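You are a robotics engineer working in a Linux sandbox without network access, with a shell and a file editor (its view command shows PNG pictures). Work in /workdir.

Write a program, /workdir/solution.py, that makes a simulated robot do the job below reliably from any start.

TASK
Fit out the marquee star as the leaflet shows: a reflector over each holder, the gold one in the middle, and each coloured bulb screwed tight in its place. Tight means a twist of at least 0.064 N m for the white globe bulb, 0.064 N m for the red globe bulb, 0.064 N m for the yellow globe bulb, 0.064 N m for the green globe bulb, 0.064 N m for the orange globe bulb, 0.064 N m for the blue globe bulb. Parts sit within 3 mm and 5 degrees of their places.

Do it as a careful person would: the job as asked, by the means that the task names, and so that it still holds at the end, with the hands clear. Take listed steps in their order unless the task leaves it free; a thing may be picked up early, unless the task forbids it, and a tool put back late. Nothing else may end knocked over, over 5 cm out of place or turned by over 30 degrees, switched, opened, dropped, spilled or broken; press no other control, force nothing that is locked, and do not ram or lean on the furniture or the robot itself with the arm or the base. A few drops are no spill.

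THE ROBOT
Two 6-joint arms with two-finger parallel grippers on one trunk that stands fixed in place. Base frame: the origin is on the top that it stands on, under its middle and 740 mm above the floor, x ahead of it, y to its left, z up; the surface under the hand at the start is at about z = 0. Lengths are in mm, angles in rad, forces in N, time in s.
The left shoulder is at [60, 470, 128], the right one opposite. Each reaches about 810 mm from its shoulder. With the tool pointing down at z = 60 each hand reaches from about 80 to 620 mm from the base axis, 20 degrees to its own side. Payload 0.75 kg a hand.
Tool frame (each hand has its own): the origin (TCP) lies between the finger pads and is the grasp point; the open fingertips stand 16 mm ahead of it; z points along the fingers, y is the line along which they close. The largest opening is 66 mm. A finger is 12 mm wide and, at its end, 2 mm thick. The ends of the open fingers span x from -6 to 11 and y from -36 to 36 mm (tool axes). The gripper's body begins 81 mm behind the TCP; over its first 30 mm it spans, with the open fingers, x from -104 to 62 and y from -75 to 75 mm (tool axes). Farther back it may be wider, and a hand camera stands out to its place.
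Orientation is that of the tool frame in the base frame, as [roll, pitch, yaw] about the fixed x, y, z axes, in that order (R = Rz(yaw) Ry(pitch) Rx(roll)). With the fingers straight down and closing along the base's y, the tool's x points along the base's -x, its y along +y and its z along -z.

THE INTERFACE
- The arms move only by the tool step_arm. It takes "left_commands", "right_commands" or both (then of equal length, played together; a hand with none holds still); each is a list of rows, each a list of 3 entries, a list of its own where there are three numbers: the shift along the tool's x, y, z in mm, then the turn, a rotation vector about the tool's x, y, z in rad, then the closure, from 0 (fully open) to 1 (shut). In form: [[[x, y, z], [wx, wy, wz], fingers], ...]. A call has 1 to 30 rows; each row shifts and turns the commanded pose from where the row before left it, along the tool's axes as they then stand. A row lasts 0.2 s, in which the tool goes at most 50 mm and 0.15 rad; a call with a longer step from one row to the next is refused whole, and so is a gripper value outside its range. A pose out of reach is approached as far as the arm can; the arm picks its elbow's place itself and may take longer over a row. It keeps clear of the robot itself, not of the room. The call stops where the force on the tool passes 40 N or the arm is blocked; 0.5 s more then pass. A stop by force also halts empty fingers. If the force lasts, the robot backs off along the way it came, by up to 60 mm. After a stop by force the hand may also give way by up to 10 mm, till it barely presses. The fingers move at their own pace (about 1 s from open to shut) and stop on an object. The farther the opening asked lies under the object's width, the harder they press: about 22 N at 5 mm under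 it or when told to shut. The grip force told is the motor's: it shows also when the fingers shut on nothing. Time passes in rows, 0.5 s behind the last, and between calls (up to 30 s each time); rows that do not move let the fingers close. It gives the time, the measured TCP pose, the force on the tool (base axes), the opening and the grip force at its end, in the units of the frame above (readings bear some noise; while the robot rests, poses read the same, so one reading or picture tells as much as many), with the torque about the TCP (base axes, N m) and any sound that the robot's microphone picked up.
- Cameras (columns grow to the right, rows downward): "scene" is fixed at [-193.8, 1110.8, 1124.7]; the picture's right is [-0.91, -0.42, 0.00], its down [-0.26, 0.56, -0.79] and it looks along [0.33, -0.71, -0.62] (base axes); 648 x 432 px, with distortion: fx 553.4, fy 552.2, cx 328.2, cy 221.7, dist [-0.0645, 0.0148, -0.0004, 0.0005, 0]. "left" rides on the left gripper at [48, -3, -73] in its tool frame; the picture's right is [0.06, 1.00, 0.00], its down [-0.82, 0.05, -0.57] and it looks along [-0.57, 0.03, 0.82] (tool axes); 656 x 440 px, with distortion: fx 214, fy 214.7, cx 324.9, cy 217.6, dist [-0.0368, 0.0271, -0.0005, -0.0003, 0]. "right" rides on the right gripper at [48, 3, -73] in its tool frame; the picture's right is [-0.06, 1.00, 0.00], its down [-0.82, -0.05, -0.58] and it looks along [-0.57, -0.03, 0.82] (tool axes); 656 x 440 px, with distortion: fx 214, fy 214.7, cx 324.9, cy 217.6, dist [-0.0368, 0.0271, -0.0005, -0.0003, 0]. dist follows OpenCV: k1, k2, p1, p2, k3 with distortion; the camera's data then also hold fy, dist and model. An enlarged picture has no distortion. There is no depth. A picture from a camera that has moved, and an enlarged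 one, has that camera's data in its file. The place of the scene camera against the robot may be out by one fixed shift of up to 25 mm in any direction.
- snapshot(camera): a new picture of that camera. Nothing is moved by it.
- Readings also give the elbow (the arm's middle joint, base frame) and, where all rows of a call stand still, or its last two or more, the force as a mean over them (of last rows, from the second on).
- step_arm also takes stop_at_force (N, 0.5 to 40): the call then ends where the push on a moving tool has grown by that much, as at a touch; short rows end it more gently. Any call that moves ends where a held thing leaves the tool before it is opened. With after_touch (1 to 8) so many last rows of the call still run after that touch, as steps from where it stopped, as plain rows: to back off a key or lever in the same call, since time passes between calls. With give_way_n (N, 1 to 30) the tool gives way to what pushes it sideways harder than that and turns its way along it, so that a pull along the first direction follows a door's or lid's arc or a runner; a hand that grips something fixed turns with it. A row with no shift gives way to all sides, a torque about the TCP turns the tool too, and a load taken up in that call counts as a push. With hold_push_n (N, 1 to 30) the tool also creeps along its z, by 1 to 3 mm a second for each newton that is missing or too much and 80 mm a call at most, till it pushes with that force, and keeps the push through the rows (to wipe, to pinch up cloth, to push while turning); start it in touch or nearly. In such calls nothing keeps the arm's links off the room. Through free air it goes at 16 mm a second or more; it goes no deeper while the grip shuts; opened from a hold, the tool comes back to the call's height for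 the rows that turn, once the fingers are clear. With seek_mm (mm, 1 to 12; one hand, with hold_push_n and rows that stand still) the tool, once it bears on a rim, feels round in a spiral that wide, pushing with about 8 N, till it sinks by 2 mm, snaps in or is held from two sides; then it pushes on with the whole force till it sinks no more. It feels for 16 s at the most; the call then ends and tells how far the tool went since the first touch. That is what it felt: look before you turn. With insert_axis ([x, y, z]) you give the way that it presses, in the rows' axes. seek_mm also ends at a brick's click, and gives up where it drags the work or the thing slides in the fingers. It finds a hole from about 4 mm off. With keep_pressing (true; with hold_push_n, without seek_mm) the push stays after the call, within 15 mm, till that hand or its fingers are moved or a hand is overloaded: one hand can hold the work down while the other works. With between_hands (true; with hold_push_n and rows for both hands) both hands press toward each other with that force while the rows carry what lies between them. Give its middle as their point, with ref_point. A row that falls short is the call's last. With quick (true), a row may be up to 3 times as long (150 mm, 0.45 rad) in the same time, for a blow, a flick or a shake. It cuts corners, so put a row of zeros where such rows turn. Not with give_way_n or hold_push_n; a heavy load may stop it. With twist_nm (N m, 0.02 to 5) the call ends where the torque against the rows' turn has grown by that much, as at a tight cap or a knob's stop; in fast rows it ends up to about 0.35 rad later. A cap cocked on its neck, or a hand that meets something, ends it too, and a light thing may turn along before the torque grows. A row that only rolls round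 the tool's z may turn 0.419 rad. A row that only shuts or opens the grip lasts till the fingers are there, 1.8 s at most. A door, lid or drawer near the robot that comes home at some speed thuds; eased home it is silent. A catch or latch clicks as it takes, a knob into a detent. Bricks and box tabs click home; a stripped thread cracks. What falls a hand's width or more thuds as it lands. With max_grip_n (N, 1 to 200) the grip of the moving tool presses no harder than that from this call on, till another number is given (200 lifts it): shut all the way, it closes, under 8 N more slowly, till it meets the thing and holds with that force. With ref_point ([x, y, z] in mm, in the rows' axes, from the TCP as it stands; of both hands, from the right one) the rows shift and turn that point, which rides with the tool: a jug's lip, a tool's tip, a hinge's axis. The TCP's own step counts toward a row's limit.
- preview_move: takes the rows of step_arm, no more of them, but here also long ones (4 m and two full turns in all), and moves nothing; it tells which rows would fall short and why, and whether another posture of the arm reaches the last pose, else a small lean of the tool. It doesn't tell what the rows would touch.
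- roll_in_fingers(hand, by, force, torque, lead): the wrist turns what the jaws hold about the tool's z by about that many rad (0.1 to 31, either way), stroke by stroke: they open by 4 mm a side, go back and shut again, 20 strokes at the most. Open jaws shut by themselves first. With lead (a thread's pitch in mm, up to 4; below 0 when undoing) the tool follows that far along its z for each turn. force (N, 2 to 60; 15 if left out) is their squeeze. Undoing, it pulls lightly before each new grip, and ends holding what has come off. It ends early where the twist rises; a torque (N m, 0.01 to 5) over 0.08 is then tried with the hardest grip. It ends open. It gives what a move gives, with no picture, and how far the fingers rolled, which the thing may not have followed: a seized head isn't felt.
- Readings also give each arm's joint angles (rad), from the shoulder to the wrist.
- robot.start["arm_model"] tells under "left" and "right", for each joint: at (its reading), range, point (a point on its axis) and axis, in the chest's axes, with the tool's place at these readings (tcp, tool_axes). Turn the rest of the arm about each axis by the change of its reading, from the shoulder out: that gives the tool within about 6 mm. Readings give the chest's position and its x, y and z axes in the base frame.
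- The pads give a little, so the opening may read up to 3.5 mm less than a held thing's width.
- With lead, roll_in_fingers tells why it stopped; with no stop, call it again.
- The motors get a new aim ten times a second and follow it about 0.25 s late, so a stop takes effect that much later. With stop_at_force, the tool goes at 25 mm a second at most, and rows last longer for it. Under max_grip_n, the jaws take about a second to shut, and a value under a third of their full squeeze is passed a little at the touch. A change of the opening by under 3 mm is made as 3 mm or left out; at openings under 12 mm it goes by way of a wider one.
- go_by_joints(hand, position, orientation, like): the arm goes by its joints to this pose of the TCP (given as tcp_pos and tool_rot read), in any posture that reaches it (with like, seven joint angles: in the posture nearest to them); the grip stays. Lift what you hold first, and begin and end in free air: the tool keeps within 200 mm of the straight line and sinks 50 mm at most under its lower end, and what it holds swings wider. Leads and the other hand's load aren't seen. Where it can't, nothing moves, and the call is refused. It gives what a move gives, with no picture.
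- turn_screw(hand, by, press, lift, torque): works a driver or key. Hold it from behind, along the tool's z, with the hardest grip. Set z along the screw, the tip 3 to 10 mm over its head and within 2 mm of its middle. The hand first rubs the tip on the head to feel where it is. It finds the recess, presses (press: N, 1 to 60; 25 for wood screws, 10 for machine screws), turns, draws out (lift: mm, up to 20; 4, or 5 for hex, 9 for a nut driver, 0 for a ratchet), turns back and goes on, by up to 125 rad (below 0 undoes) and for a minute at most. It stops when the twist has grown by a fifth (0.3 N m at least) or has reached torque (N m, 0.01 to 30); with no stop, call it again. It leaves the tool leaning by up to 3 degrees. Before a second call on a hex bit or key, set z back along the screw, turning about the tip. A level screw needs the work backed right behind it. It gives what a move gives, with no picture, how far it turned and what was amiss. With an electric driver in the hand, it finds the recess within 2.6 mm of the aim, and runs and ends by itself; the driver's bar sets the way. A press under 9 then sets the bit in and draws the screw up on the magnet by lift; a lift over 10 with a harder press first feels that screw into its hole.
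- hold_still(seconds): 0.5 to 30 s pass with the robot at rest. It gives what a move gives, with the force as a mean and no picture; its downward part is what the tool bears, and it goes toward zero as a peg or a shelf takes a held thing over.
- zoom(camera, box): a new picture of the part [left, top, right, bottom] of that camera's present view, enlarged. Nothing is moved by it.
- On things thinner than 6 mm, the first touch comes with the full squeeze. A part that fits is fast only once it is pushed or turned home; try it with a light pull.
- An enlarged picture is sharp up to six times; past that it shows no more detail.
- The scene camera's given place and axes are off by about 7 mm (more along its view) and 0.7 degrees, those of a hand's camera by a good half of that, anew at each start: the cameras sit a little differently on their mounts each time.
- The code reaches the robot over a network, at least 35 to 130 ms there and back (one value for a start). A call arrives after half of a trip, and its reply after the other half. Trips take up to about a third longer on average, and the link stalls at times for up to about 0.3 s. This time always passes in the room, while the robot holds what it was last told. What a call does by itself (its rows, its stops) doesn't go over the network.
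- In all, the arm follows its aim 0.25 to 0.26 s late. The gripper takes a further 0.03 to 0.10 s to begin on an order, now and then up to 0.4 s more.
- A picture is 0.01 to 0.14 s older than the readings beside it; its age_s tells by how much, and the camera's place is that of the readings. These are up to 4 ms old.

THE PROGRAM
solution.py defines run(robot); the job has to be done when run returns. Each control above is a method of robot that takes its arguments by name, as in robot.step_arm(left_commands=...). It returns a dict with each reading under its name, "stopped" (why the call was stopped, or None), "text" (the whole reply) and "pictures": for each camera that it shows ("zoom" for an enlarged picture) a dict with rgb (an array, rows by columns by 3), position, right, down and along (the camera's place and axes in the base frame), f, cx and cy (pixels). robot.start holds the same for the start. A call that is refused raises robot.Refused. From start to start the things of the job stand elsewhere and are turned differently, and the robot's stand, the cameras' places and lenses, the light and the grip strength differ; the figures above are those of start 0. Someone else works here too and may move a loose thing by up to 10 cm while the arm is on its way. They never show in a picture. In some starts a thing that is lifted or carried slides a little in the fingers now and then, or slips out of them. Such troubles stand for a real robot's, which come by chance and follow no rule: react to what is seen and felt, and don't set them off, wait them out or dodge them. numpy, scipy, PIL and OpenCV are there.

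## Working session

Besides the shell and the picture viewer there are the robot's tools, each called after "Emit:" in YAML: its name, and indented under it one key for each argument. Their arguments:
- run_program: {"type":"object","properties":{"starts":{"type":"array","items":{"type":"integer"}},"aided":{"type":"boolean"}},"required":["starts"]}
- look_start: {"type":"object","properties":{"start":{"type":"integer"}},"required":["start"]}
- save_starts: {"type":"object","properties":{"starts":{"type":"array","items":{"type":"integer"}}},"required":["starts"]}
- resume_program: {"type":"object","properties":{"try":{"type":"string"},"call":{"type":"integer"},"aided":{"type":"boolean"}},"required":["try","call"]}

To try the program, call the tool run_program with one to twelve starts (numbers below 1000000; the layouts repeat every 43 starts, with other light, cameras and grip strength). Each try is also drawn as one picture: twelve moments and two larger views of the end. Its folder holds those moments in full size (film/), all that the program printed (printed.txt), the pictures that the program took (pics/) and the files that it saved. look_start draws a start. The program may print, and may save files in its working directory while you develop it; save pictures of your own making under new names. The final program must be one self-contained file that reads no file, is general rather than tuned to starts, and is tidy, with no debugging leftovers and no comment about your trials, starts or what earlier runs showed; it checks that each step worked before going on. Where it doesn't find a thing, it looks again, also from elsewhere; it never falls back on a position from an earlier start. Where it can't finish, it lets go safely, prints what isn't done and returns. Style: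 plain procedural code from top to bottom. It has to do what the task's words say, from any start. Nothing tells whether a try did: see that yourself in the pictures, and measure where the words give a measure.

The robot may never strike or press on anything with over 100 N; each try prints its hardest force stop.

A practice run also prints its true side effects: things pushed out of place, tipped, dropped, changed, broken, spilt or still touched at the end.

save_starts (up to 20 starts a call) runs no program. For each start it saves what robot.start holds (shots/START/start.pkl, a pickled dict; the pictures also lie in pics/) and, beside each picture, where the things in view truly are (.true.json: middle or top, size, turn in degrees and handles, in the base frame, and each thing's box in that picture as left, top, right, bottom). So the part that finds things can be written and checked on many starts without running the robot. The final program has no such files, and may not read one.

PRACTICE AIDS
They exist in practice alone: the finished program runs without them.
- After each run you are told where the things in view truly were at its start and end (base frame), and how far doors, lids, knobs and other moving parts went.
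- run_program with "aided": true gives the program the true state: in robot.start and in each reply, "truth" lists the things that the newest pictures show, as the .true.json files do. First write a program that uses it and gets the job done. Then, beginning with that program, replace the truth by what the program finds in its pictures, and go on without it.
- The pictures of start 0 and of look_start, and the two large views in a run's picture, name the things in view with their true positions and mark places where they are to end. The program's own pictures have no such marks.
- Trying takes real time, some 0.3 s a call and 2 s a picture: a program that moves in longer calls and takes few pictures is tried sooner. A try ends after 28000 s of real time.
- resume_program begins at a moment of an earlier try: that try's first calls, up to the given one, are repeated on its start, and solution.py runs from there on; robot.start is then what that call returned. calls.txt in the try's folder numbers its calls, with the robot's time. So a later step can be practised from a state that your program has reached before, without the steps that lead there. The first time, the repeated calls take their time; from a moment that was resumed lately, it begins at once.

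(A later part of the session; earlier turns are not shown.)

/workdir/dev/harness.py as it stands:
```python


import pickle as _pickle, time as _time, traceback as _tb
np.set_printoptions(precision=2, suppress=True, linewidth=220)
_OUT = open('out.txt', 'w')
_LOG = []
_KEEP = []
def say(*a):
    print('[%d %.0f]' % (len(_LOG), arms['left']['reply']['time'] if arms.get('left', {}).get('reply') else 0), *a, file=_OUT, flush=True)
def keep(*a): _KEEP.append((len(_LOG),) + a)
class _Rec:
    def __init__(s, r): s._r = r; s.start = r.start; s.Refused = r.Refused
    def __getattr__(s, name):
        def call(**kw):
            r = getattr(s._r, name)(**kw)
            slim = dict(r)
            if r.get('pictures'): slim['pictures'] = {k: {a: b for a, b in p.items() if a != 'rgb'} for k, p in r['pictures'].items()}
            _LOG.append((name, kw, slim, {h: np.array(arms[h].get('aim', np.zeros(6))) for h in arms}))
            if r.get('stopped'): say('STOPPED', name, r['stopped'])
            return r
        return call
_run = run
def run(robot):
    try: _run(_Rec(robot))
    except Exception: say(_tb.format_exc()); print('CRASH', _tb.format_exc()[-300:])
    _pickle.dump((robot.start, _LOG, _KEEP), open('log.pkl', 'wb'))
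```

View /workdir/pics/m.png

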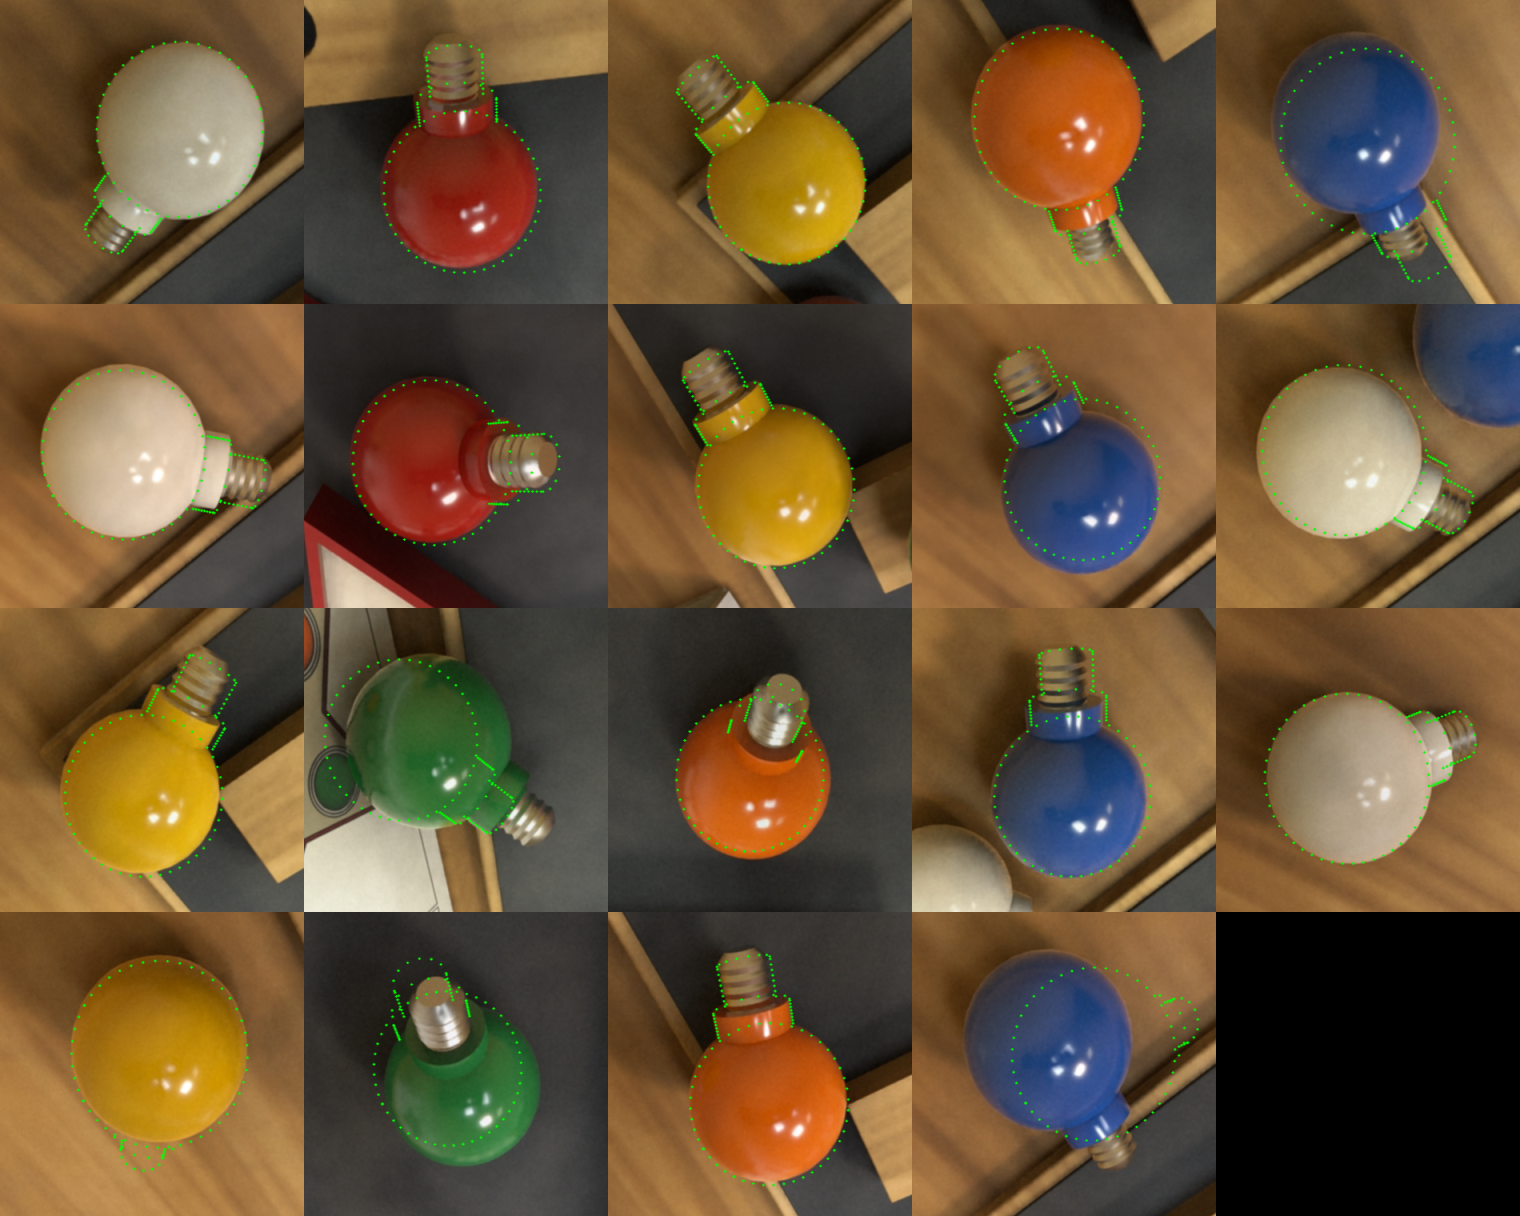

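```bash
cd /workdir; ls; ls src dev runs; wc -l src/*.py dev/*.py; cat build.sh; cat src/a_geometry.py
```

```text
__pycache__
all.pkl
all2.pkl
build.sh
dev
leaf.py
mont.py
pics
runs
shots
solution.py
src
start0
t1.py
t10.py
t11.py
t12.py
t13.py
t14.py
t15.py
t2.py
t3.py
t4.py
t5.py
t6.py
t7.py
t8.py
t9.py
tr.py
tr2.py
dev:
base.py
cal.py
common.py
e1.py
e2.py
harness.py
kin0.py
lib.py

runs:
002_start1
004_start2
005_start0
006_start2
006_start8
007_start8
008_start1
008_start3
008_start4
008_start5
009_start0
009_start5
009_start6
010_start0
010_start5
010_start6
011_start5
012_start0
012_start14
012_start23
012_start5
012_start6

src:
a_geometry.py
b_camera.py
c_things.py
d_paths.py
  291 src/a_geometry.py
  339 src/b_camera.py
  191 src/c_things.py
  145 src/d_paths.py
   46 dev/base.py
  106 dev/cal.py
   27 dev/common.py
   17 dev/e1.py
   15 dev/e2.py
   26 dev/harness.py
   16 dev/kin0.py
   36 dev/lib.py
 1255 total
#!/bin/bash
# build.sh files... -> solution.py (dev build with harness)
cat "$@" dev/harness.py > solution.py
python3 -m py_compile solution.py
import cv2
import numpy as np
from scipy import ndimage
from scipy.spatial.transform import Rotation

HANDS = ('left', 'right')
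X, Y, Z = np.eye(3)
DEG = np.pi / 180


# ---------------------------------------------------------------- geometry

def frame(position=(0, 0, 0), rotvec=(0, 0, 0)):
    pose = np.eye(4)
    pose[:3, :3] = cv2.Rodrigues(np.array(rotvec, float))[0]
    pose[:3, 3] = position
    return pose


def turn(axis, angle):
    return frame(rotvec=axis * angle)


def inverse(pose):
    return np.linalg.inv(pose)


def carry(pose, points):
    return np.asarray(points) @ pose[:3, :3].T + pose[:3, 3]


def rotvec_of(pose):
    return Rotation.from_matrix(pose[:3, :3]).as_rotvec()


def norm(vectors):
    return np.linalg.norm(vectors, axis=-1)


def unit(vectors):
    return vectors / (norm(vectors)[..., None] + 1e-12)


def heading(angle):
    return np.stack([np.cos(angle), np.sin(angle), np.zeros_like(angle)], -1)


def angle_between(a, b):
    return np.arccos(np.clip(unit(a) @ unit(b), -1, 1))


def swing(a, b):
    """The shortest turn that takes direction a to direction b."""
    return turn(unit(np.cross(a, b)), angle_between(a, b))


def tool_pose(position, yaw=0.0, lean=0.0):
    """Fingers down; with lean > 0 they point toward the heading yaw and the camera dips."""
    return frame(position, Z * yaw) @ turn(Y, np.pi - lean)


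def lines(starts, ends, count, margin=0.06):
    share = np.linspace(margin, 1 - margin, count)[:, None]
    return starts[:, None] * (1 - share) + ends[:, None] * share


# ---------------------------------------------------------------- the arms

SHOULDER = {'left': np.array([60, 470, 127.8]), 'right': np.array([60, -470, 127.8])}
UPPER_ARM, FOREARM, HAND_LENGTH = 305.87, 300.0, 199.8
OPEN = 66.0
LOWEST = np.array([-2.6, -1.3, 0.4, -2.2, 0.25, -2.97])
HIGHEST = np.array([2.6, 1.35, 2.75, 2.2, 2.12, 2.97])

# The joints are soft: how far an aim has to lead its joint against friction, how far the joint
# sags per N m of load, and by how much its resting place scatters (rad).
STICTION = np.array([2.5, 19.0, 7.5, 1.2, 3.2, 3.0]) * 1e-3
SAG = np.array([2.95, 1.6, 14.0, 7.0]) * 1e-3
SCATTER = np.array([1.3, 2.5, 3.0, 1.8, 2.2, 2.2]) * 1e-3

# One estimate holds all that the pictures correct. Per arm: joint offsets, droop under gravity,
# base shift, tool shift and turn, and joint slack, which holds only near the present posture.
# Then x, y and yaw of the star and of the board.
OFFSET, DROOP, BASE, TOOL, SLACK = slice(0, 6), slice(6, 10), slice(10, 13), slice(13, 19), slice(19, 25)
ARM = {'left': slice(0, 25), 'right': slice(25, 50)}
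STAR, BOARD = slice(50, 53), slice(53, 56)
SLACK_SPREAD = np.array([0.12, 0.12, 0.15, 0.3, 0.3, 0.3]) * DEG
ARM_SPREAD = np.r_[np.full(6, 2.5 * DEG), np.array([0.4, 0.5, 1.0, 1.0]) * DEG, np.full(3, 1.5),
                   np.full(3, 1.0), np.full(3, 0.4 * DEG), SLACK_SPREAD]

belief = {}
arms = {}


def links(hand, q):
    """Frames of the shoulder, the elbow, the wrist and the tool."""
    shoulder = frame(SHOULDER[hand], Z * q[0]) @ turn(Y, q[1])
    elbow = shoulder @ frame(Z * UPPER_ARM, Y * q[2])
    wrist = elbow @ frame(Z * FOREARM, Z * q[3]) @ turn(Y, q[4])
    return shoulder, elbow, wrist, wrist @ frame(Z * HAND_LENGTH, Z * q[5])


def joints_of(hand, pose):
    wrist = pose[:3, 3] - HAND_LENGTH * pose[:3, 2] - SHOULDER[hand]
    bend = np.arccos(np.clip((wrist @ wrist - UPPER_ARM ** 2 - FOREARM ** 2) / (2 * UPPER_ARM * FOREARM), -1, 1))
    yaw = np.arctan2(wrist[1], wrist[0])
    pitch = (np.arctan2(np.hypot(wrist[0], wrist[1]), wrist[2])
             - np.arctan2(FOREARM * np.sin(bend), UPPER_ARM + FOREARM * np.cos(bend)))
    rest = (turn(Z, yaw) @ turn(Y, pitch + bend))[:3, :3].T @ pose[:3, :3]
    return np.array([yaw, pitch, bend, np.arctan2(rest[1, 2], rest[0, 2]), np.arccos(np.clip(rest[2, 2], -1, 1)),
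                     np.arctan2(rest[2, 1], -rest[2, 0])])


def gravity_torques(hand, q):
    """Rough load (N m) on the shoulder, elbow, forearm roll and wrist pitch."""
    shoulder, elbow, wrist, tool = links(hand, q)
    weights = np.array([carry(shoulder, Z * 150), carry(elbow, Z * 150), carry(tool, [-10, 0, -120])])
    joints = ((shoulder, 1, 0), (elbow, 1, 1), (elbow, 2, 2), (wrist, 1, 2))
    return np.array([0.009 * np.cross(link[:3, axis], Z) @ (weights[first:] - link[:3, 3]).sum(0)
                     for link, axis, first in joints])


def joint_errors(errors, torques):
    total = errors[OFFSET] + errors[SLACK]
    total[1:5] += errors[DROOP] * torques
    return total


def true_pose(hand, q=None, state=None, torques=None):
    """Where the tool really is at the joint readings q."""
    q = arms[hand]['q'] if q is None else q
    errors = (belief['mean'] if state is None else state)[ARM[hand]]
    torques = gravity_torques(hand, q) if torques is None else torques
    tool = links(hand, q + joint_errors(errors, torques))[3]
    return frame(errors[BASE]) @ tool @ frame(*errors[TOOL].reshape(2, 3))


def readings_for(hand, pose):
    """The joint readings at which the tool really is at this pose."""
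    errors = belief['mean'][ARM[hand]]
    q = joints_of(hand, frame(-errors[BASE]) @ pose @ inverse(frame(*errors[TOOL].reshape(2, 3))))
    return q - joint_errors(errors, gravity_torques(hand, q - errors[OFFSET]))


def joint_room(q):
    """How far a posture is from the limits and the singular postures; negative beyond them."""
    return np.minimum(q - LOWEST, HIGHEST - q).min()


def read_pose(reply, hand):
    return frame(reply[hand + '_tcp_pos'], Rotation.from_euler('xyz', reply[hand + '_tool_rot']).as_rotvec())


def note(reply):
    """Takes over the readings of a reply. What is known of the slack fades as an arm travels."""
    for hand in HANDS:
        arm = arms[hand]
        q = joints_of(hand, read_pose(reply, hand))
        kept = np.exp(-np.abs(q - arm.get('q', q)) @ [2, 2, 2, 1, 1, 0.5])
        fade = np.ones(len(belief['mean']))
        fade[ARM[hand]][SLACK] = kept
        fresh = np.zeros(len(fade))
        fresh[ARM[hand]][SLACK] = (1 - kept ** 2) * SLACK_SPREAD ** 2
        belief['mean'] = belief['mean'] * fade
        belief['cov'] = belief['cov'] * np.outer(fade, fade) + np.diag(fresh)
        arm.update(q=q, reply=reply, width=reply[hand + '_grip_width'])
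    return reply


def sag_at(hand, q):
    return arms[hand]['drag'][:, 0] - np.r_[0, SAG * gravity_torques(hand, q), 0]


def forget_aim(hand):
    """After a call that moved the aim by itself, the aim is taken to be where the arm is."""
    arm = arms[hand]
    arm['drag'][:, 0] = 0
    arm['aim'] = arm['q'] + sag_at(hand, arm['q'])
    arm['drag_cov'][:, 0, 0] += STICTION ** 2


def anchor(robot, hand):
    """Sets the arm's aim to a known pose; only in free air."""
    arm = arms[hand]
    forget_aim(hand)
    pose = links(hand, arm['aim'])[3]
    note(robot.go_by_joints(hand=hand, position=pose[:3, 3].tolist(), like=list(arm['reply'][hand + '_joint angles']),
                            orientation=Rotation.from_matrix(pose[:3, :3]).as_euler('xyz').tolist()))


def pieces(hand, a, b, step):
    """The way between two postures, cut so that no piece shifts or turns the tool by too much."""
    postures = np.linspace(a, b, 5)
    poses = [links(hand, q)[3] for q in postures]
    moves = [inverse(p) @ r for p, r in zip(poses, poses[1:])]
    count = max(max(norm(m[:3, 3]) / step, norm(rotvec_of(m)) * 320 / step) for m in moves) * 4
    return np.linspace(a, b, int(count) + 2)[1:]


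def send(robot, hand, aims, **options):
    """Sends joint aims as rows; returns why the arm was stopped, or None."""
    arm = arms[hand]
    aims = [q for a, b in zip([arm['aim']] + aims, aims) for q in pieces(hand, a, b, 45)]
    poses = [links(hand, q)[3] for q in [arm['aim']] + aims]
    moves = [inverse(a) @ b for a, b in zip(poses, poses[1:])]
    rows = [[move[:3, 3].tolist(), rotvec_of(move).tolist(), arm['closure']] for move in moves]
    arm['aim'] = aims[-1]
    for first in range(0, len(rows), 30):
        reply = note(robot.step_arm(**{hand + '_commands': rows[first:first + 30]}, **options))
        if reply['stopped']:
            forget_aim(hand)
            return reply['stopped']
    return None


def drive(robot, hand, postures, step=35, learn=True, **options):
    """Takes the joints through these readings, each aim leading its joint by what sag and friction take."""
    arm = arms[hand]
    band = arm['drag'][:, 1].copy()
    q, aims = arm['q'], []
    lead = np.clip(arm['aim'] - q - sag_at(hand, q), -band, band)
    for posture in postures:
        for goal in pieces(hand, q, posture, step):
            lead = np.clip(lead + (goal - q) * band * 1500, -band, band)
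            aims.append(goal + sag_at(hand, goal) + lead)
            q = goal
    distance = np.abs(q - arm['q']).sum()
    stopped = send(robot, hand, aims, **options)
    if learn and not stopped:
        if np.abs(q - arm['q']).max() > 0.1:
            forget_aim(hand)
        else:
            learn_drag(arm, lead / band, q - arm['q'], distance)
    return stopped


def learn_drag(arm, sense, shortfall, distance):
    """A small Kalman filter per joint for its remaining sag and its friction."""
    for j in range(6):
        cov = arm['drag_cov'][j]
        cov += np.diag([2.0 * min(distance + 0.15, 1.0), 0.03]) * SCATTER[j] ** 2
        if abs(sense[j]) > 0.99:
            seen = np.array([1, sense[j]])
            gain = cov @ seen / (seen @ cov @ seen + SCATTER[j] ** 2)
            arm['drag'][j] += gain * shortfall[j]
            arm['drag'][j, 1] = np.clip(arm['drag'][j, 1], 0.6 * STICTION[j], 1.5 * STICTION[j])
            cov -= np.outer(gain, seen @ cov)


def slide(robot, hand, goal, step=12, **options):
    """Moves the tool in a straight line."""
    start = true_pose(hand)
    move = inverse(start) @ goal
    count = int(max(norm(move[:3, 3]) / step, norm(rotvec_of(move)) / 0.1)) + 1
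    poses = [start @ frame(move[:3, 3] * s, rotvec_of(move) * s) for s in np.arange(1, count + 1) / count]
    return drive(robot, hand, [readings_for(hand, pose) for pose in poses], **options)


def miss(hand, goal, point=(0, 0, 0)):
    return carry(goal, point) - carry(true_pose(hand), point)


def settle(robot, hand, goal, within=1.0, point=(0, 0, 0), tries=4):
    """Repeats a move until a point that rides with the tool is at its goal."""
    for _ in range(tries):
        if norm(miss(hand, goal, point) * [1, 1, 0.5]) < within:
            return True
        if slide(robot, hand, goal):
            return False
    return norm(miss(hand, goal, point) * [1, 1, 0.5]) < within


def set_grip(robot, hand, width, **options):
    arms[hand]['closure'] = float(np.clip(1 - width / OPEN, 0, 1))
    note(robot.step_arm(**{hand + '_commands': [[[0, 0, 0], [0, 0, 0], arms[hand]['closure']]]}, **options))
    return arms[hand]['width']


def wake_arms(robot):
    belief['mean'] = np.zeros(56)
    belief['cov'] = np.diag(np.r_[ARM_SPREAD, ARM_SPREAD, [80, 80, 0.3] * 2] ** 2)
    for hand in HANDS:
        side = 1 if hand == 'right' else -1
        lens = Rotation.from_euler('xyz', [-35.12, 0, 90 + 3.4 * side], degrees=True).as_rotvec()
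        arms[hand] = {'closure': 0.0, 'held': None, 'mount': frame([48, 3 * side, -73], lens),
                      'drag': np.stack([np.zeros(6), STICTION], 1),
                      'drag_cov': np.array([np.eye(2) * 0.02 * s ** 2 for s in STICTION])}
    note(robot.start)
    for hand in HANDS:
        anchor(robot, hand)
        arms[hand]['drag_cov'][:, 0, 0] = SCATTER ** 2
```

```bash
cd /workdir; cat src/b_camera.py
```

```text
# ---------------------------------------------------------------- pictures and edges

# The three edges that outline a finger, as corners in the tool frame with the gripper open.
FINGER = np.array([[13.45, 47.35, -11.2], [8.4, 33.26, 16.7], [-1.6, 33.0, 15.7], [-20.27, 38.22, -35.2]])


def as_picture(data, hand, zoom=1.0):
    arm = arms[hand]
    return {'hand': hand, 'q': arm['q'], 'width': arm['width'], 'zoom': zoom,
            'rgb': cv2.GaussianBlur(data['rgb'].astype(np.float32), (0, 0), 0.6 + 0.1 * zoom) + 1,
            'f': np.array([data['f'], data.get('fy', data['f'])]), 'centre': np.array([data['cx'], data['cy']]) - 0.5,
            'dist': np.array(data.get('dist', np.zeros(5)), float), 'pose': true_pose(hand) @ arm['mount']}


def snap(robot, hand):
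    return as_picture(robot.snapshot(camera=hand)['pictures'][hand], hand)


def enlarge(robot, picture, point, radius):
    """An enlarged picture of what lies within radius of a point of the picture just taken."""
    height, width = picture['rgb'].shape[:2]
    middle = np.nan_to_num(project(picture, point))
    half = np.clip(radius * picture['f'][0] / norm(point - picture['pose'][:3, 3]), 45, 160) * np.array([1.48, 1])
    middle = np.clip(middle, half, [width, height] - half)
    box = np.r_[middle - half, middle + half].round().astype(int).tolist()
    data = robot.zoom(camera=picture['hand'], box=box)['pictures']['zoom']
    return as_picture(data, picture['hand'], data['f'] / picture['f'][0])


def project(picture, points, pose=None):
    """Pixels of points; NaN for those behind the camera or far outside its view."""
    pose = picture['pose'] if pose is None else pose
    local = (points - pose[:3, 3]) @ pose[:3, :3]
    depth = np.where(local[..., 2] > 0.4 * norm(local), local[..., 2], np.nan)
    x, y = local[..., 0] / depth, local[..., 1] / depth
    k1, k2, p1, p2 = picture['dist'][:4]
    r2 = x * x + y * y
    radial = 1 + r2 * (k1 + r2 * k2)
    return np.stack([x * radial + 2 * p1 * x * y + p2 * (r2 + 2 * x * x),
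                     y * radial + p1 * (r2 + 2 * y * y) + 2 * p2 * x * y], -1) * picture['f'] + picture['centre']


def sample(image, pixels):
    flat = np.nan_to_num(pixels, nan=-9).reshape(-1, 2).astype(np.float32)
    padded = np.resize(flat, (len(flat) // 1000 + 1, 1000, 2))
    values = cv2.remap(image, padded, None, cv2.INTER_LINEAR, borderMode=cv2.BORDER_REPLICATE)
    return values.reshape(-1, *image.shape[2:])[:len(flat)].reshape(pixels.shape[:-1] + image.shape[2:])


def finger_corners(width):
    corners = FINGER - Y * (OPEN - min(width, OPEN)) / 2
    return np.array([corners, corners[::-1] * [1, -1, 1]])


def clear_view(picture):
    """A mask of the pixels that the hand's own fingers do not cover."""
    if 'clear' not in picture:
        mask = np.ones(picture['rgb'].shape[:2], np.uint8)
        right, left = project(picture, finger_corners(picture['width']), arms[picture['hand']]['mount'])
        for (far, tip, heel, low), side in ((right, 1), (left[::-1], -1)):
            outline = [far, tip, heel, low + 3 * (low - heel), [side * 9000, 9000], [side * 9000, far[1] - 150]]
            cv2.fillPoly(mask, [np.int32(outline)], 0)
        mask[[0, -1]] = mask[:, [0, -1]] = 0
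        picture['clear'] = cv2.erode(mask, np.ones((3, 3), np.uint8), iterations=int(2 + picture['zoom']))
    return picture['clear']


def in_view(picture, pixels):
    return sample(clear_view(picture), pixels) > 0


def is_white(rgb):
    return (rgb.min(-1) > 0.55 * rgb.max(-1)) & (rgb[..., 1] > 80)


def is_red(rgb):
    return (rgb[..., 0] > 1.6 * rgb[..., 1]) & (rgb[..., 1] < 1.6 * rgb[..., 2]) & (rgb[..., 0] > 35)


def is_wood(rgb):
    return (rgb[..., 0] > 1.45 * rgb[..., 2]) & (rgb[..., 0] < 1.8 * rgb[..., 1]) & (rgb[..., 1] > 1.1 * rgb[..., 2])


def is_mat(rgb):
    return (rgb[..., 0] < 1.25 * rgb[..., 2]) & (rgb[..., 2] < 1.6 * rgb[..., 0]) & (rgb.max(-1) < 150)


# Kinds of edge: from the colours inside and outside and the slope across, its strength and whether it is one.
def star_edge(inner, outer, slope):
    return -slope[..., 1], is_white(inner) & is_red(outer)


def holder_edge(inner, outer, slope):
    return slope[..., 0], (inner.max(-1) < 70) & (outer[..., 0] > 2 * inner[..., 0]) & ~is_red(inner)


def mat_edge(inner, outer, slope):
    return slope[..., 0], is_mat(inner) & is_wood(outer)


def rack_edge(inner, outer, slope):
    return -slope[..., 0], is_wood(inner) & is_mat(outer)


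def hole_edge(inner, outer, slope):
    return slope[..., 0], is_wood(outer) & (inner[..., 0] < 0.75 * outer[..., 0])


def finger_edge(inner, outer, slope):
    return slope.mean(-1), inner.max(-1) < 110


def any_edge(inner, outer, slope):
    return norm(slope) / 1.7, True


def curve_normals(pixels):
    """Outward normals of curves that run counter-clockwise round their inside."""
    along = np.gradient(pixels, axis=-2)
    return unit(np.stack([-along[..., 1], along[..., 0]], -1))


def find_edges(picture, kind, pixels, normals, reach):
    """For each pixel, how far along its normal the edge lies; NaN where there is none."""
    side = int(4 + picture['zoom'])
    count = int(2 * reach) + 1
    steps = np.arange(-count - side, count + side + 1) * 0.5
    places = pixels[:, None] + steps[:, None] * normals[:, None]
    profile = ndimage.gaussian_filter1d(sample(picture['rgb'], places), 1.0, axis=1)
    slope = np.gradient(profile, 0.5, axis=1)[:, side:-side]
    strength, fitting = kind(profile[:, :-2 * side], profile[:, 2 * side:], slope)
    if kind is not finger_edge:
        fitting = fitting & in_view(picture, places[:, side:-side])
    before, here, after = strength[:, :-2], strength[:, 1:-1], strength[:, 2:]
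    steps = steps[side + 1:-side - 1]
    peaks = (here > before) & (here >= after) & (here > 2.0) & fitting[:, 1:-1]
    scores = peaks * np.sqrt(np.abs(here)) * np.exp(-(steps / reach) ** 2)
    best = np.arange(len(pixels)), scores.argmax(1)
    fine = 0.25 * (before - after)[best] / np.minimum((before - 2 * here + after)[best], -1e-6)
    return np.where(scores[best] > 0, steps[best[1]] + fine, np.nan)


def fit_edges(model, mean, cov, reaches, start=None):
    """Moves a model's curves onto the edges in its pictures, held back by a prior.

    model(x) lists (picture, kind of edge, curves in pixels). Returns x, its covariance and,
    per entry, how many points lie on an edge and how many are in view."""
    values, vectors = np.linalg.eigh(cov)
    root = vectors * np.sqrt(np.maximum(values, 1e-14))
    v = np.zeros(len(mean)) if start is None else np.linalg.solve(root, start - mean)

    def all_pixels(entries):
        return np.concatenate([curves.reshape(-1, 2) for _, _, curves in entries])

    for reach in reaches:
        entries = model(mean + root @ v)
        normals = [curve_normals(curves).reshape(-1, 2) for _, _, curves in entries]
        gaps, scales, shown = [], [], []
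        for (picture, kind, curves), normal in zip(entries, normals):
            pixels, scale = curves.reshape(-1, 2), picture['zoom'] ** (0.5 if reach < 3 else 1)
            seen = np.isfinite(normal[:, 0]) & (kind is finger_edge or in_view(picture, pixels))
            gap = np.full(len(pixels), np.nan)
            if seen.any():
                gap[seen] = find_edges(picture, kind, pixels[seen], normal[seen], reach * scale)
            gaps.append(gap)
            scales.append(np.full(len(gap), scale))
            shown.append(seen.sum())
        here, normals, scales = all_pixels(entries), np.concatenate(normals), np.concatenate(scales)
        slopes = np.stack([((all_pixels(model(mean + root @ v + 1e-4 * column)) - here) * normals).sum(1) * 1e4
                           for column in root.T], 1) / scales[:, None]
        gap = np.concatenate(gaps) / scales
        used = np.isfinite(gap) & np.isfinite(slopes).all(1)
        gap, slopes, step = np.where(used, gap, 0), np.where(used[:, None], slopes, 0), np.zeros(len(v))
        for spread in reach * np.array([1.0, 0.5, 0.3, 0.2, 0.2]):
            weights = used / (1 + ((gap - slopes @ step) / spread) ** 2) ** 1.5 / (2 * spread) ** 2
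            information = slopes.T @ (slopes * weights[:, None]) + np.eye(len(v))
            step = np.linalg.solve(information, slopes.T @ (weights * gap) - v)
        v = v + step
    close = np.split(used & (np.abs(gap - slopes @ step) < 0.7), np.cumsum([len(g) for g in gaps])[:-1])
    counts = np.array([[part.sum() for part in close], shown]).T
    return mean + root @ v, root @ np.linalg.inv(information) @ root.T, counts


def calibrate_mount(hand, pictures):
    """Finds where the camera sits on the gripper from the outline of the open fingers."""
    picture = dict(pictures[0], rgb=np.max([p['rgb'] for p in pictures], 0))
    corners = finger_corners(OPEN)
    edges = lines(corners[:, :-1].reshape(-1, 3), corners[:, 1:].reshape(-1, 3), 12, 0.15)
    mount = arms[hand]['mount']
    normals = curve_normals(project(picture, edges, mount))
    shifts = np.mgrid[-14:15, -14:15, -14:15:2].reshape(3, -1).T
    pixels = project(picture, edges[:, ::2] - shifts[:, None, None], mount)
    light = ndimage.gaussian_filter(np.log(picture['rgb'].mean(2) + 15), 1.3)
    contrast = sample(light, pixels + 2 * normals[:, ::2]) - sample(light, pixels - 2 * normals[:, ::2])
    start = np.r_[shifts[np.clip(contrast, -0.3, 0.5).sum((1, 2)).argmax()], 0, 0, 0]

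    def moved(x):
        return frame(x[:3]) @ mount @ frame(rotvec=x[3:])

    x, _, counts = fit_edges(lambda x: [(picture, finger_edge, project(picture, edges, moved(x)))], np.zeros(6),
                             np.diag(np.r_[[6.0] * 3, [0.35 * DEG] * 3] ** 2), (4, 2.5, 1.5, 1.5), start)
    arms[hand]['mount'] = moved(x)
    for picture in pictures:
        picture.pop('clear', None)
    return counts[0, 0] > 0.5 * counts[0, 1]


# ---------------------------------------------------------------- the star and the board

FACE_Z, RIM_Z, HOLDER_Z, MAT_Z, RACK_Z = 36.8, 40.7, 51.7, 11.2, 26.0
HOLDER_RADIUS, RACK_HOLE_RADIUS = 9.8, 6.3

# In the star's frame x points to the hanger. Holder 0 is the middle one, the others run counter-clockwise.
STAR_CORNERS = heading(np.arange(10) * 36 * DEG) * np.array([146.0, 74.0] * 5)[:, None]
HOLDERS = np.vstack([np.zeros(3), heading(np.arange(5) * 72 * DEG) * 81.8]) + Z * HOLDER_Z

SQUARE = np.array([[1, -1, 0], [1, 1, 0], [-1, 1, 0], [-1, -1, 0]])
BOARD_FROM_STAR = np.array([21.7, 0, 0])
MAT_HALF, RACK_HALF = np.array([154, 364, 0]), np.array([124.7, 16.75, 0])
RACKS = np.array([[0, -214.7, 0], [0, -319.7, 0]])
RACK_HOLES = (RACKS[:, None] + np.outer([-95, 0, 95], X)).reshape(-1, 3) + Z * RACK_Z
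CIRCLE = heading(np.linspace(0, 2 * np.pi, 17))

# The loose parts: each a dict with kind, colour and pose, whose z is the part's axis.
things = []


def placed(part, state=None):
    x, y, yaw = (belief['mean'] if state is None else state)[part]
    return frame([x, y, 0], Z * yaw)


def wall_edges(corners, eye, z_from_inside, z_from_outside, count):
    """The outline of a low wall: its foot or its top, by the side that the camera is on."""
    ends = np.roll(corners, -1, 0)
    inside = np.cross(ends - corners, eye - corners)[:, 2] > 0
    return lines(corners, ends, count) + np.where(inside, z_from_inside, z_from_outside)[:, None, None] * Z


def landmarks(picture, camera, state):
    on_star, on_board = inverse(placed(STAR, state)) @ camera, inverse(placed(BOARD, state)) @ camera
    away = HOLDERS - on_star[:3, 3]
    far_halves = heading(np.arctan2(away[:, 1], away[:, 0])[:, None] + np.linspace(-1.5, 1.5, 9))
    racks = [wall_edges(rack + SQUARE * RACK_HALF, on_board[:3, 3], RACK_Z, MAT_Z, 12) for rack in RACKS]
    curves = ((star_edge, on_star, wall_edges(STAR_CORNERS, on_star[:3, 3], FACE_Z, RIM_Z, 16)),
              (holder_edge, on_star, HOLDERS[:, None] + HOLDER_RADIUS * far_halves),
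              (mat_edge, on_board, wall_edges(SQUARE * MAT_HALF, on_board[:3, 3], MAT_Z, MAT_Z, 50)),
              (rack_edge, on_board, np.concatenate(racks)),
              (hole_edge, on_board, RACK_HOLES[:, None] + RACK_HOLE_RADIUS * CIRCLE))
    return [(picture, kind, project(picture, points, pose)) for kind, pose, points in curves]


def without_things(picture, hide):
    """The picture with those things masked out as well."""
    mask = clear_view(picture).copy()
    for thing in hide:
        for points in body_of(thing):
            pixels = project(picture, carry(thing['pose'], points))
            if np.isfinite(pixels).all():
                cv2.fillConvexPoly(mask, cv2.convexHull(np.int32(pixels.round())), 0)
    return dict(picture, clear=mask)


def locate(pictures, reaches=None, kinds=5):
    """Corrects the estimate by the landmarks in pictures of one posture; returns the counts of edge points."""
    hand, q = pictures[0]['hand'], pictures[0]['q']
    torques = gravity_torques(hand, q)
    cov = belief['cov'].copy()
    cov[ARM[hand], ARM[hand]][SLACK, SLACK] += np.diag(SLACK_SPREAD ** 2) * 0.2
    cov[STAR, STAR] += np.diag([0.1, 0.1, 0.0005]) ** 2
    free = np.r_[ARM[hand], STAR, BOARD]
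    prior = cov[np.ix_(free, free)]
    masked = [without_things(picture, things) for picture in pictures]

    def model(x):
        state = belief['mean'].copy()
        state[free] = x
        camera = true_pose(hand, q, state, torques) @ arms[hand]['mount']
        return [entry for picture in masked for entry in landmarks(picture, camera, state)[:kinds]]

    x, posterior, counts = fit_edges(model, belief['mean'][free], prior, reaches or (9, 4, 2, 1.5))
    gain = np.linalg.solve(prior, cov[free]).T
    belief['mean'] = belief['mean'] + gain @ (x - belief['mean'][free])
    cov -= gain @ (prior - posterior) @ gain.T
    belief['cov'] = (cov + cov.T) / 2
    for picture in pictures:
        picture['pose'] = true_pose(hand, q) @ arms[hand]['mount']
    return counts.reshape(len(pictures), kinds, 2).sum(0)


def search_star(picture):
    """The x, y and yaw (but for fifths of a turn) at which a white star with a red rim fits best."""
    cell, corner = 3.0, np.array([-50.0, -600.0])
    ground = np.dstack([*(np.mgrid[:300, :400] * cell + corner[:, None, None]), np.full((300, 400), FACE_Z)])
    pixels = project(picture, ground)
    colours, seen = sample(picture['rgb'], pixels), in_view(picture, pixels)
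    white, red = np.float32(is_white(colours) & seen), np.float32(is_red(colours) & seen)
    best = (-np.inf,)
    for yaw in np.arange(0, 72, 4) * DEG:
        shape = np.zeros((121, 121), np.uint8)
        cv2.fillPoly(shape, [np.int32(carry(turn(Z, yaw), STAR_CORNERS)[:, 1::-1] / cell + 60.5)], 1)
        rim = np.float32(cv2.dilate(shape, np.ones((3, 3), np.uint8), iterations=4) - shape)
        score = cv2.filter2D(white, -1, shape - 2 * rim) + cv2.filter2D(red, -1, rim - shape)
        at = np.unravel_index(score.argmax(), score.shape)
        best = max(best, (score[at], *(np.array(at) * cell + corner), yaw))
    return np.array(best[1:])


def hanger_darkness(picture):
    """How dark each point of the star is where the hanger's black mark would be; NaN if unseen."""
    spots = np.array([[r, side, FACE_Z] for r in (120, 124, 128, 132) for side in (-1.5, 1.5)])
    points = np.array([carry(placed(STAR) @ turn(Z, k * 72 * DEG), spots) for k in range(5)])
    pixels = project(picture, points)
    light = np.log(sample(picture['rgb'], pixels)[..., 1]).mean(1)
    light[~in_view(picture, pixels).all(1)] = np.nan
    return -light


def find_star(pictures):
    """Finds the star, its hanger and the board from scratch; the first picture shows it best."""
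    first = pictures[0]
    for part in (STAR, BOARD):
        belief['cov'][part] = belief['cov'][:, part] = 0
        belief['cov'][part, part] = np.diag([80, 80, 0.3]) ** 2
    belief['mean'][STAR] = search_star(first)
    found, shown = locate([first], (20, 10, 5, 2, 1.5), 1)[0]
    darkness = hanger_darkness(first)
    if found < max(60, 0.6 * shown) or np.isnan(darkness).sum() > 2:
        return False
    if np.nanmax(darkness) - np.sort(darkness[np.isfinite(darkness)])[-2] < 0.3:
        return False
    belief['mean'][STAR][2] += np.nanargmax(darkness) * 72 * DEG
    belief['mean'][BOARD] = belief['mean'][STAR] + placed(STAR)[:3, :3] @ BOARD_FROM_STAR
    belief['cov'][BOARD] = belief['cov'][STAR]
    belief['cov'][:, BOARD] = belief['cov'][:, STAR]
    belief['cov'][BOARD, BOARD] += np.diag([10, 10, 0.03]) ** 2
    return True
```

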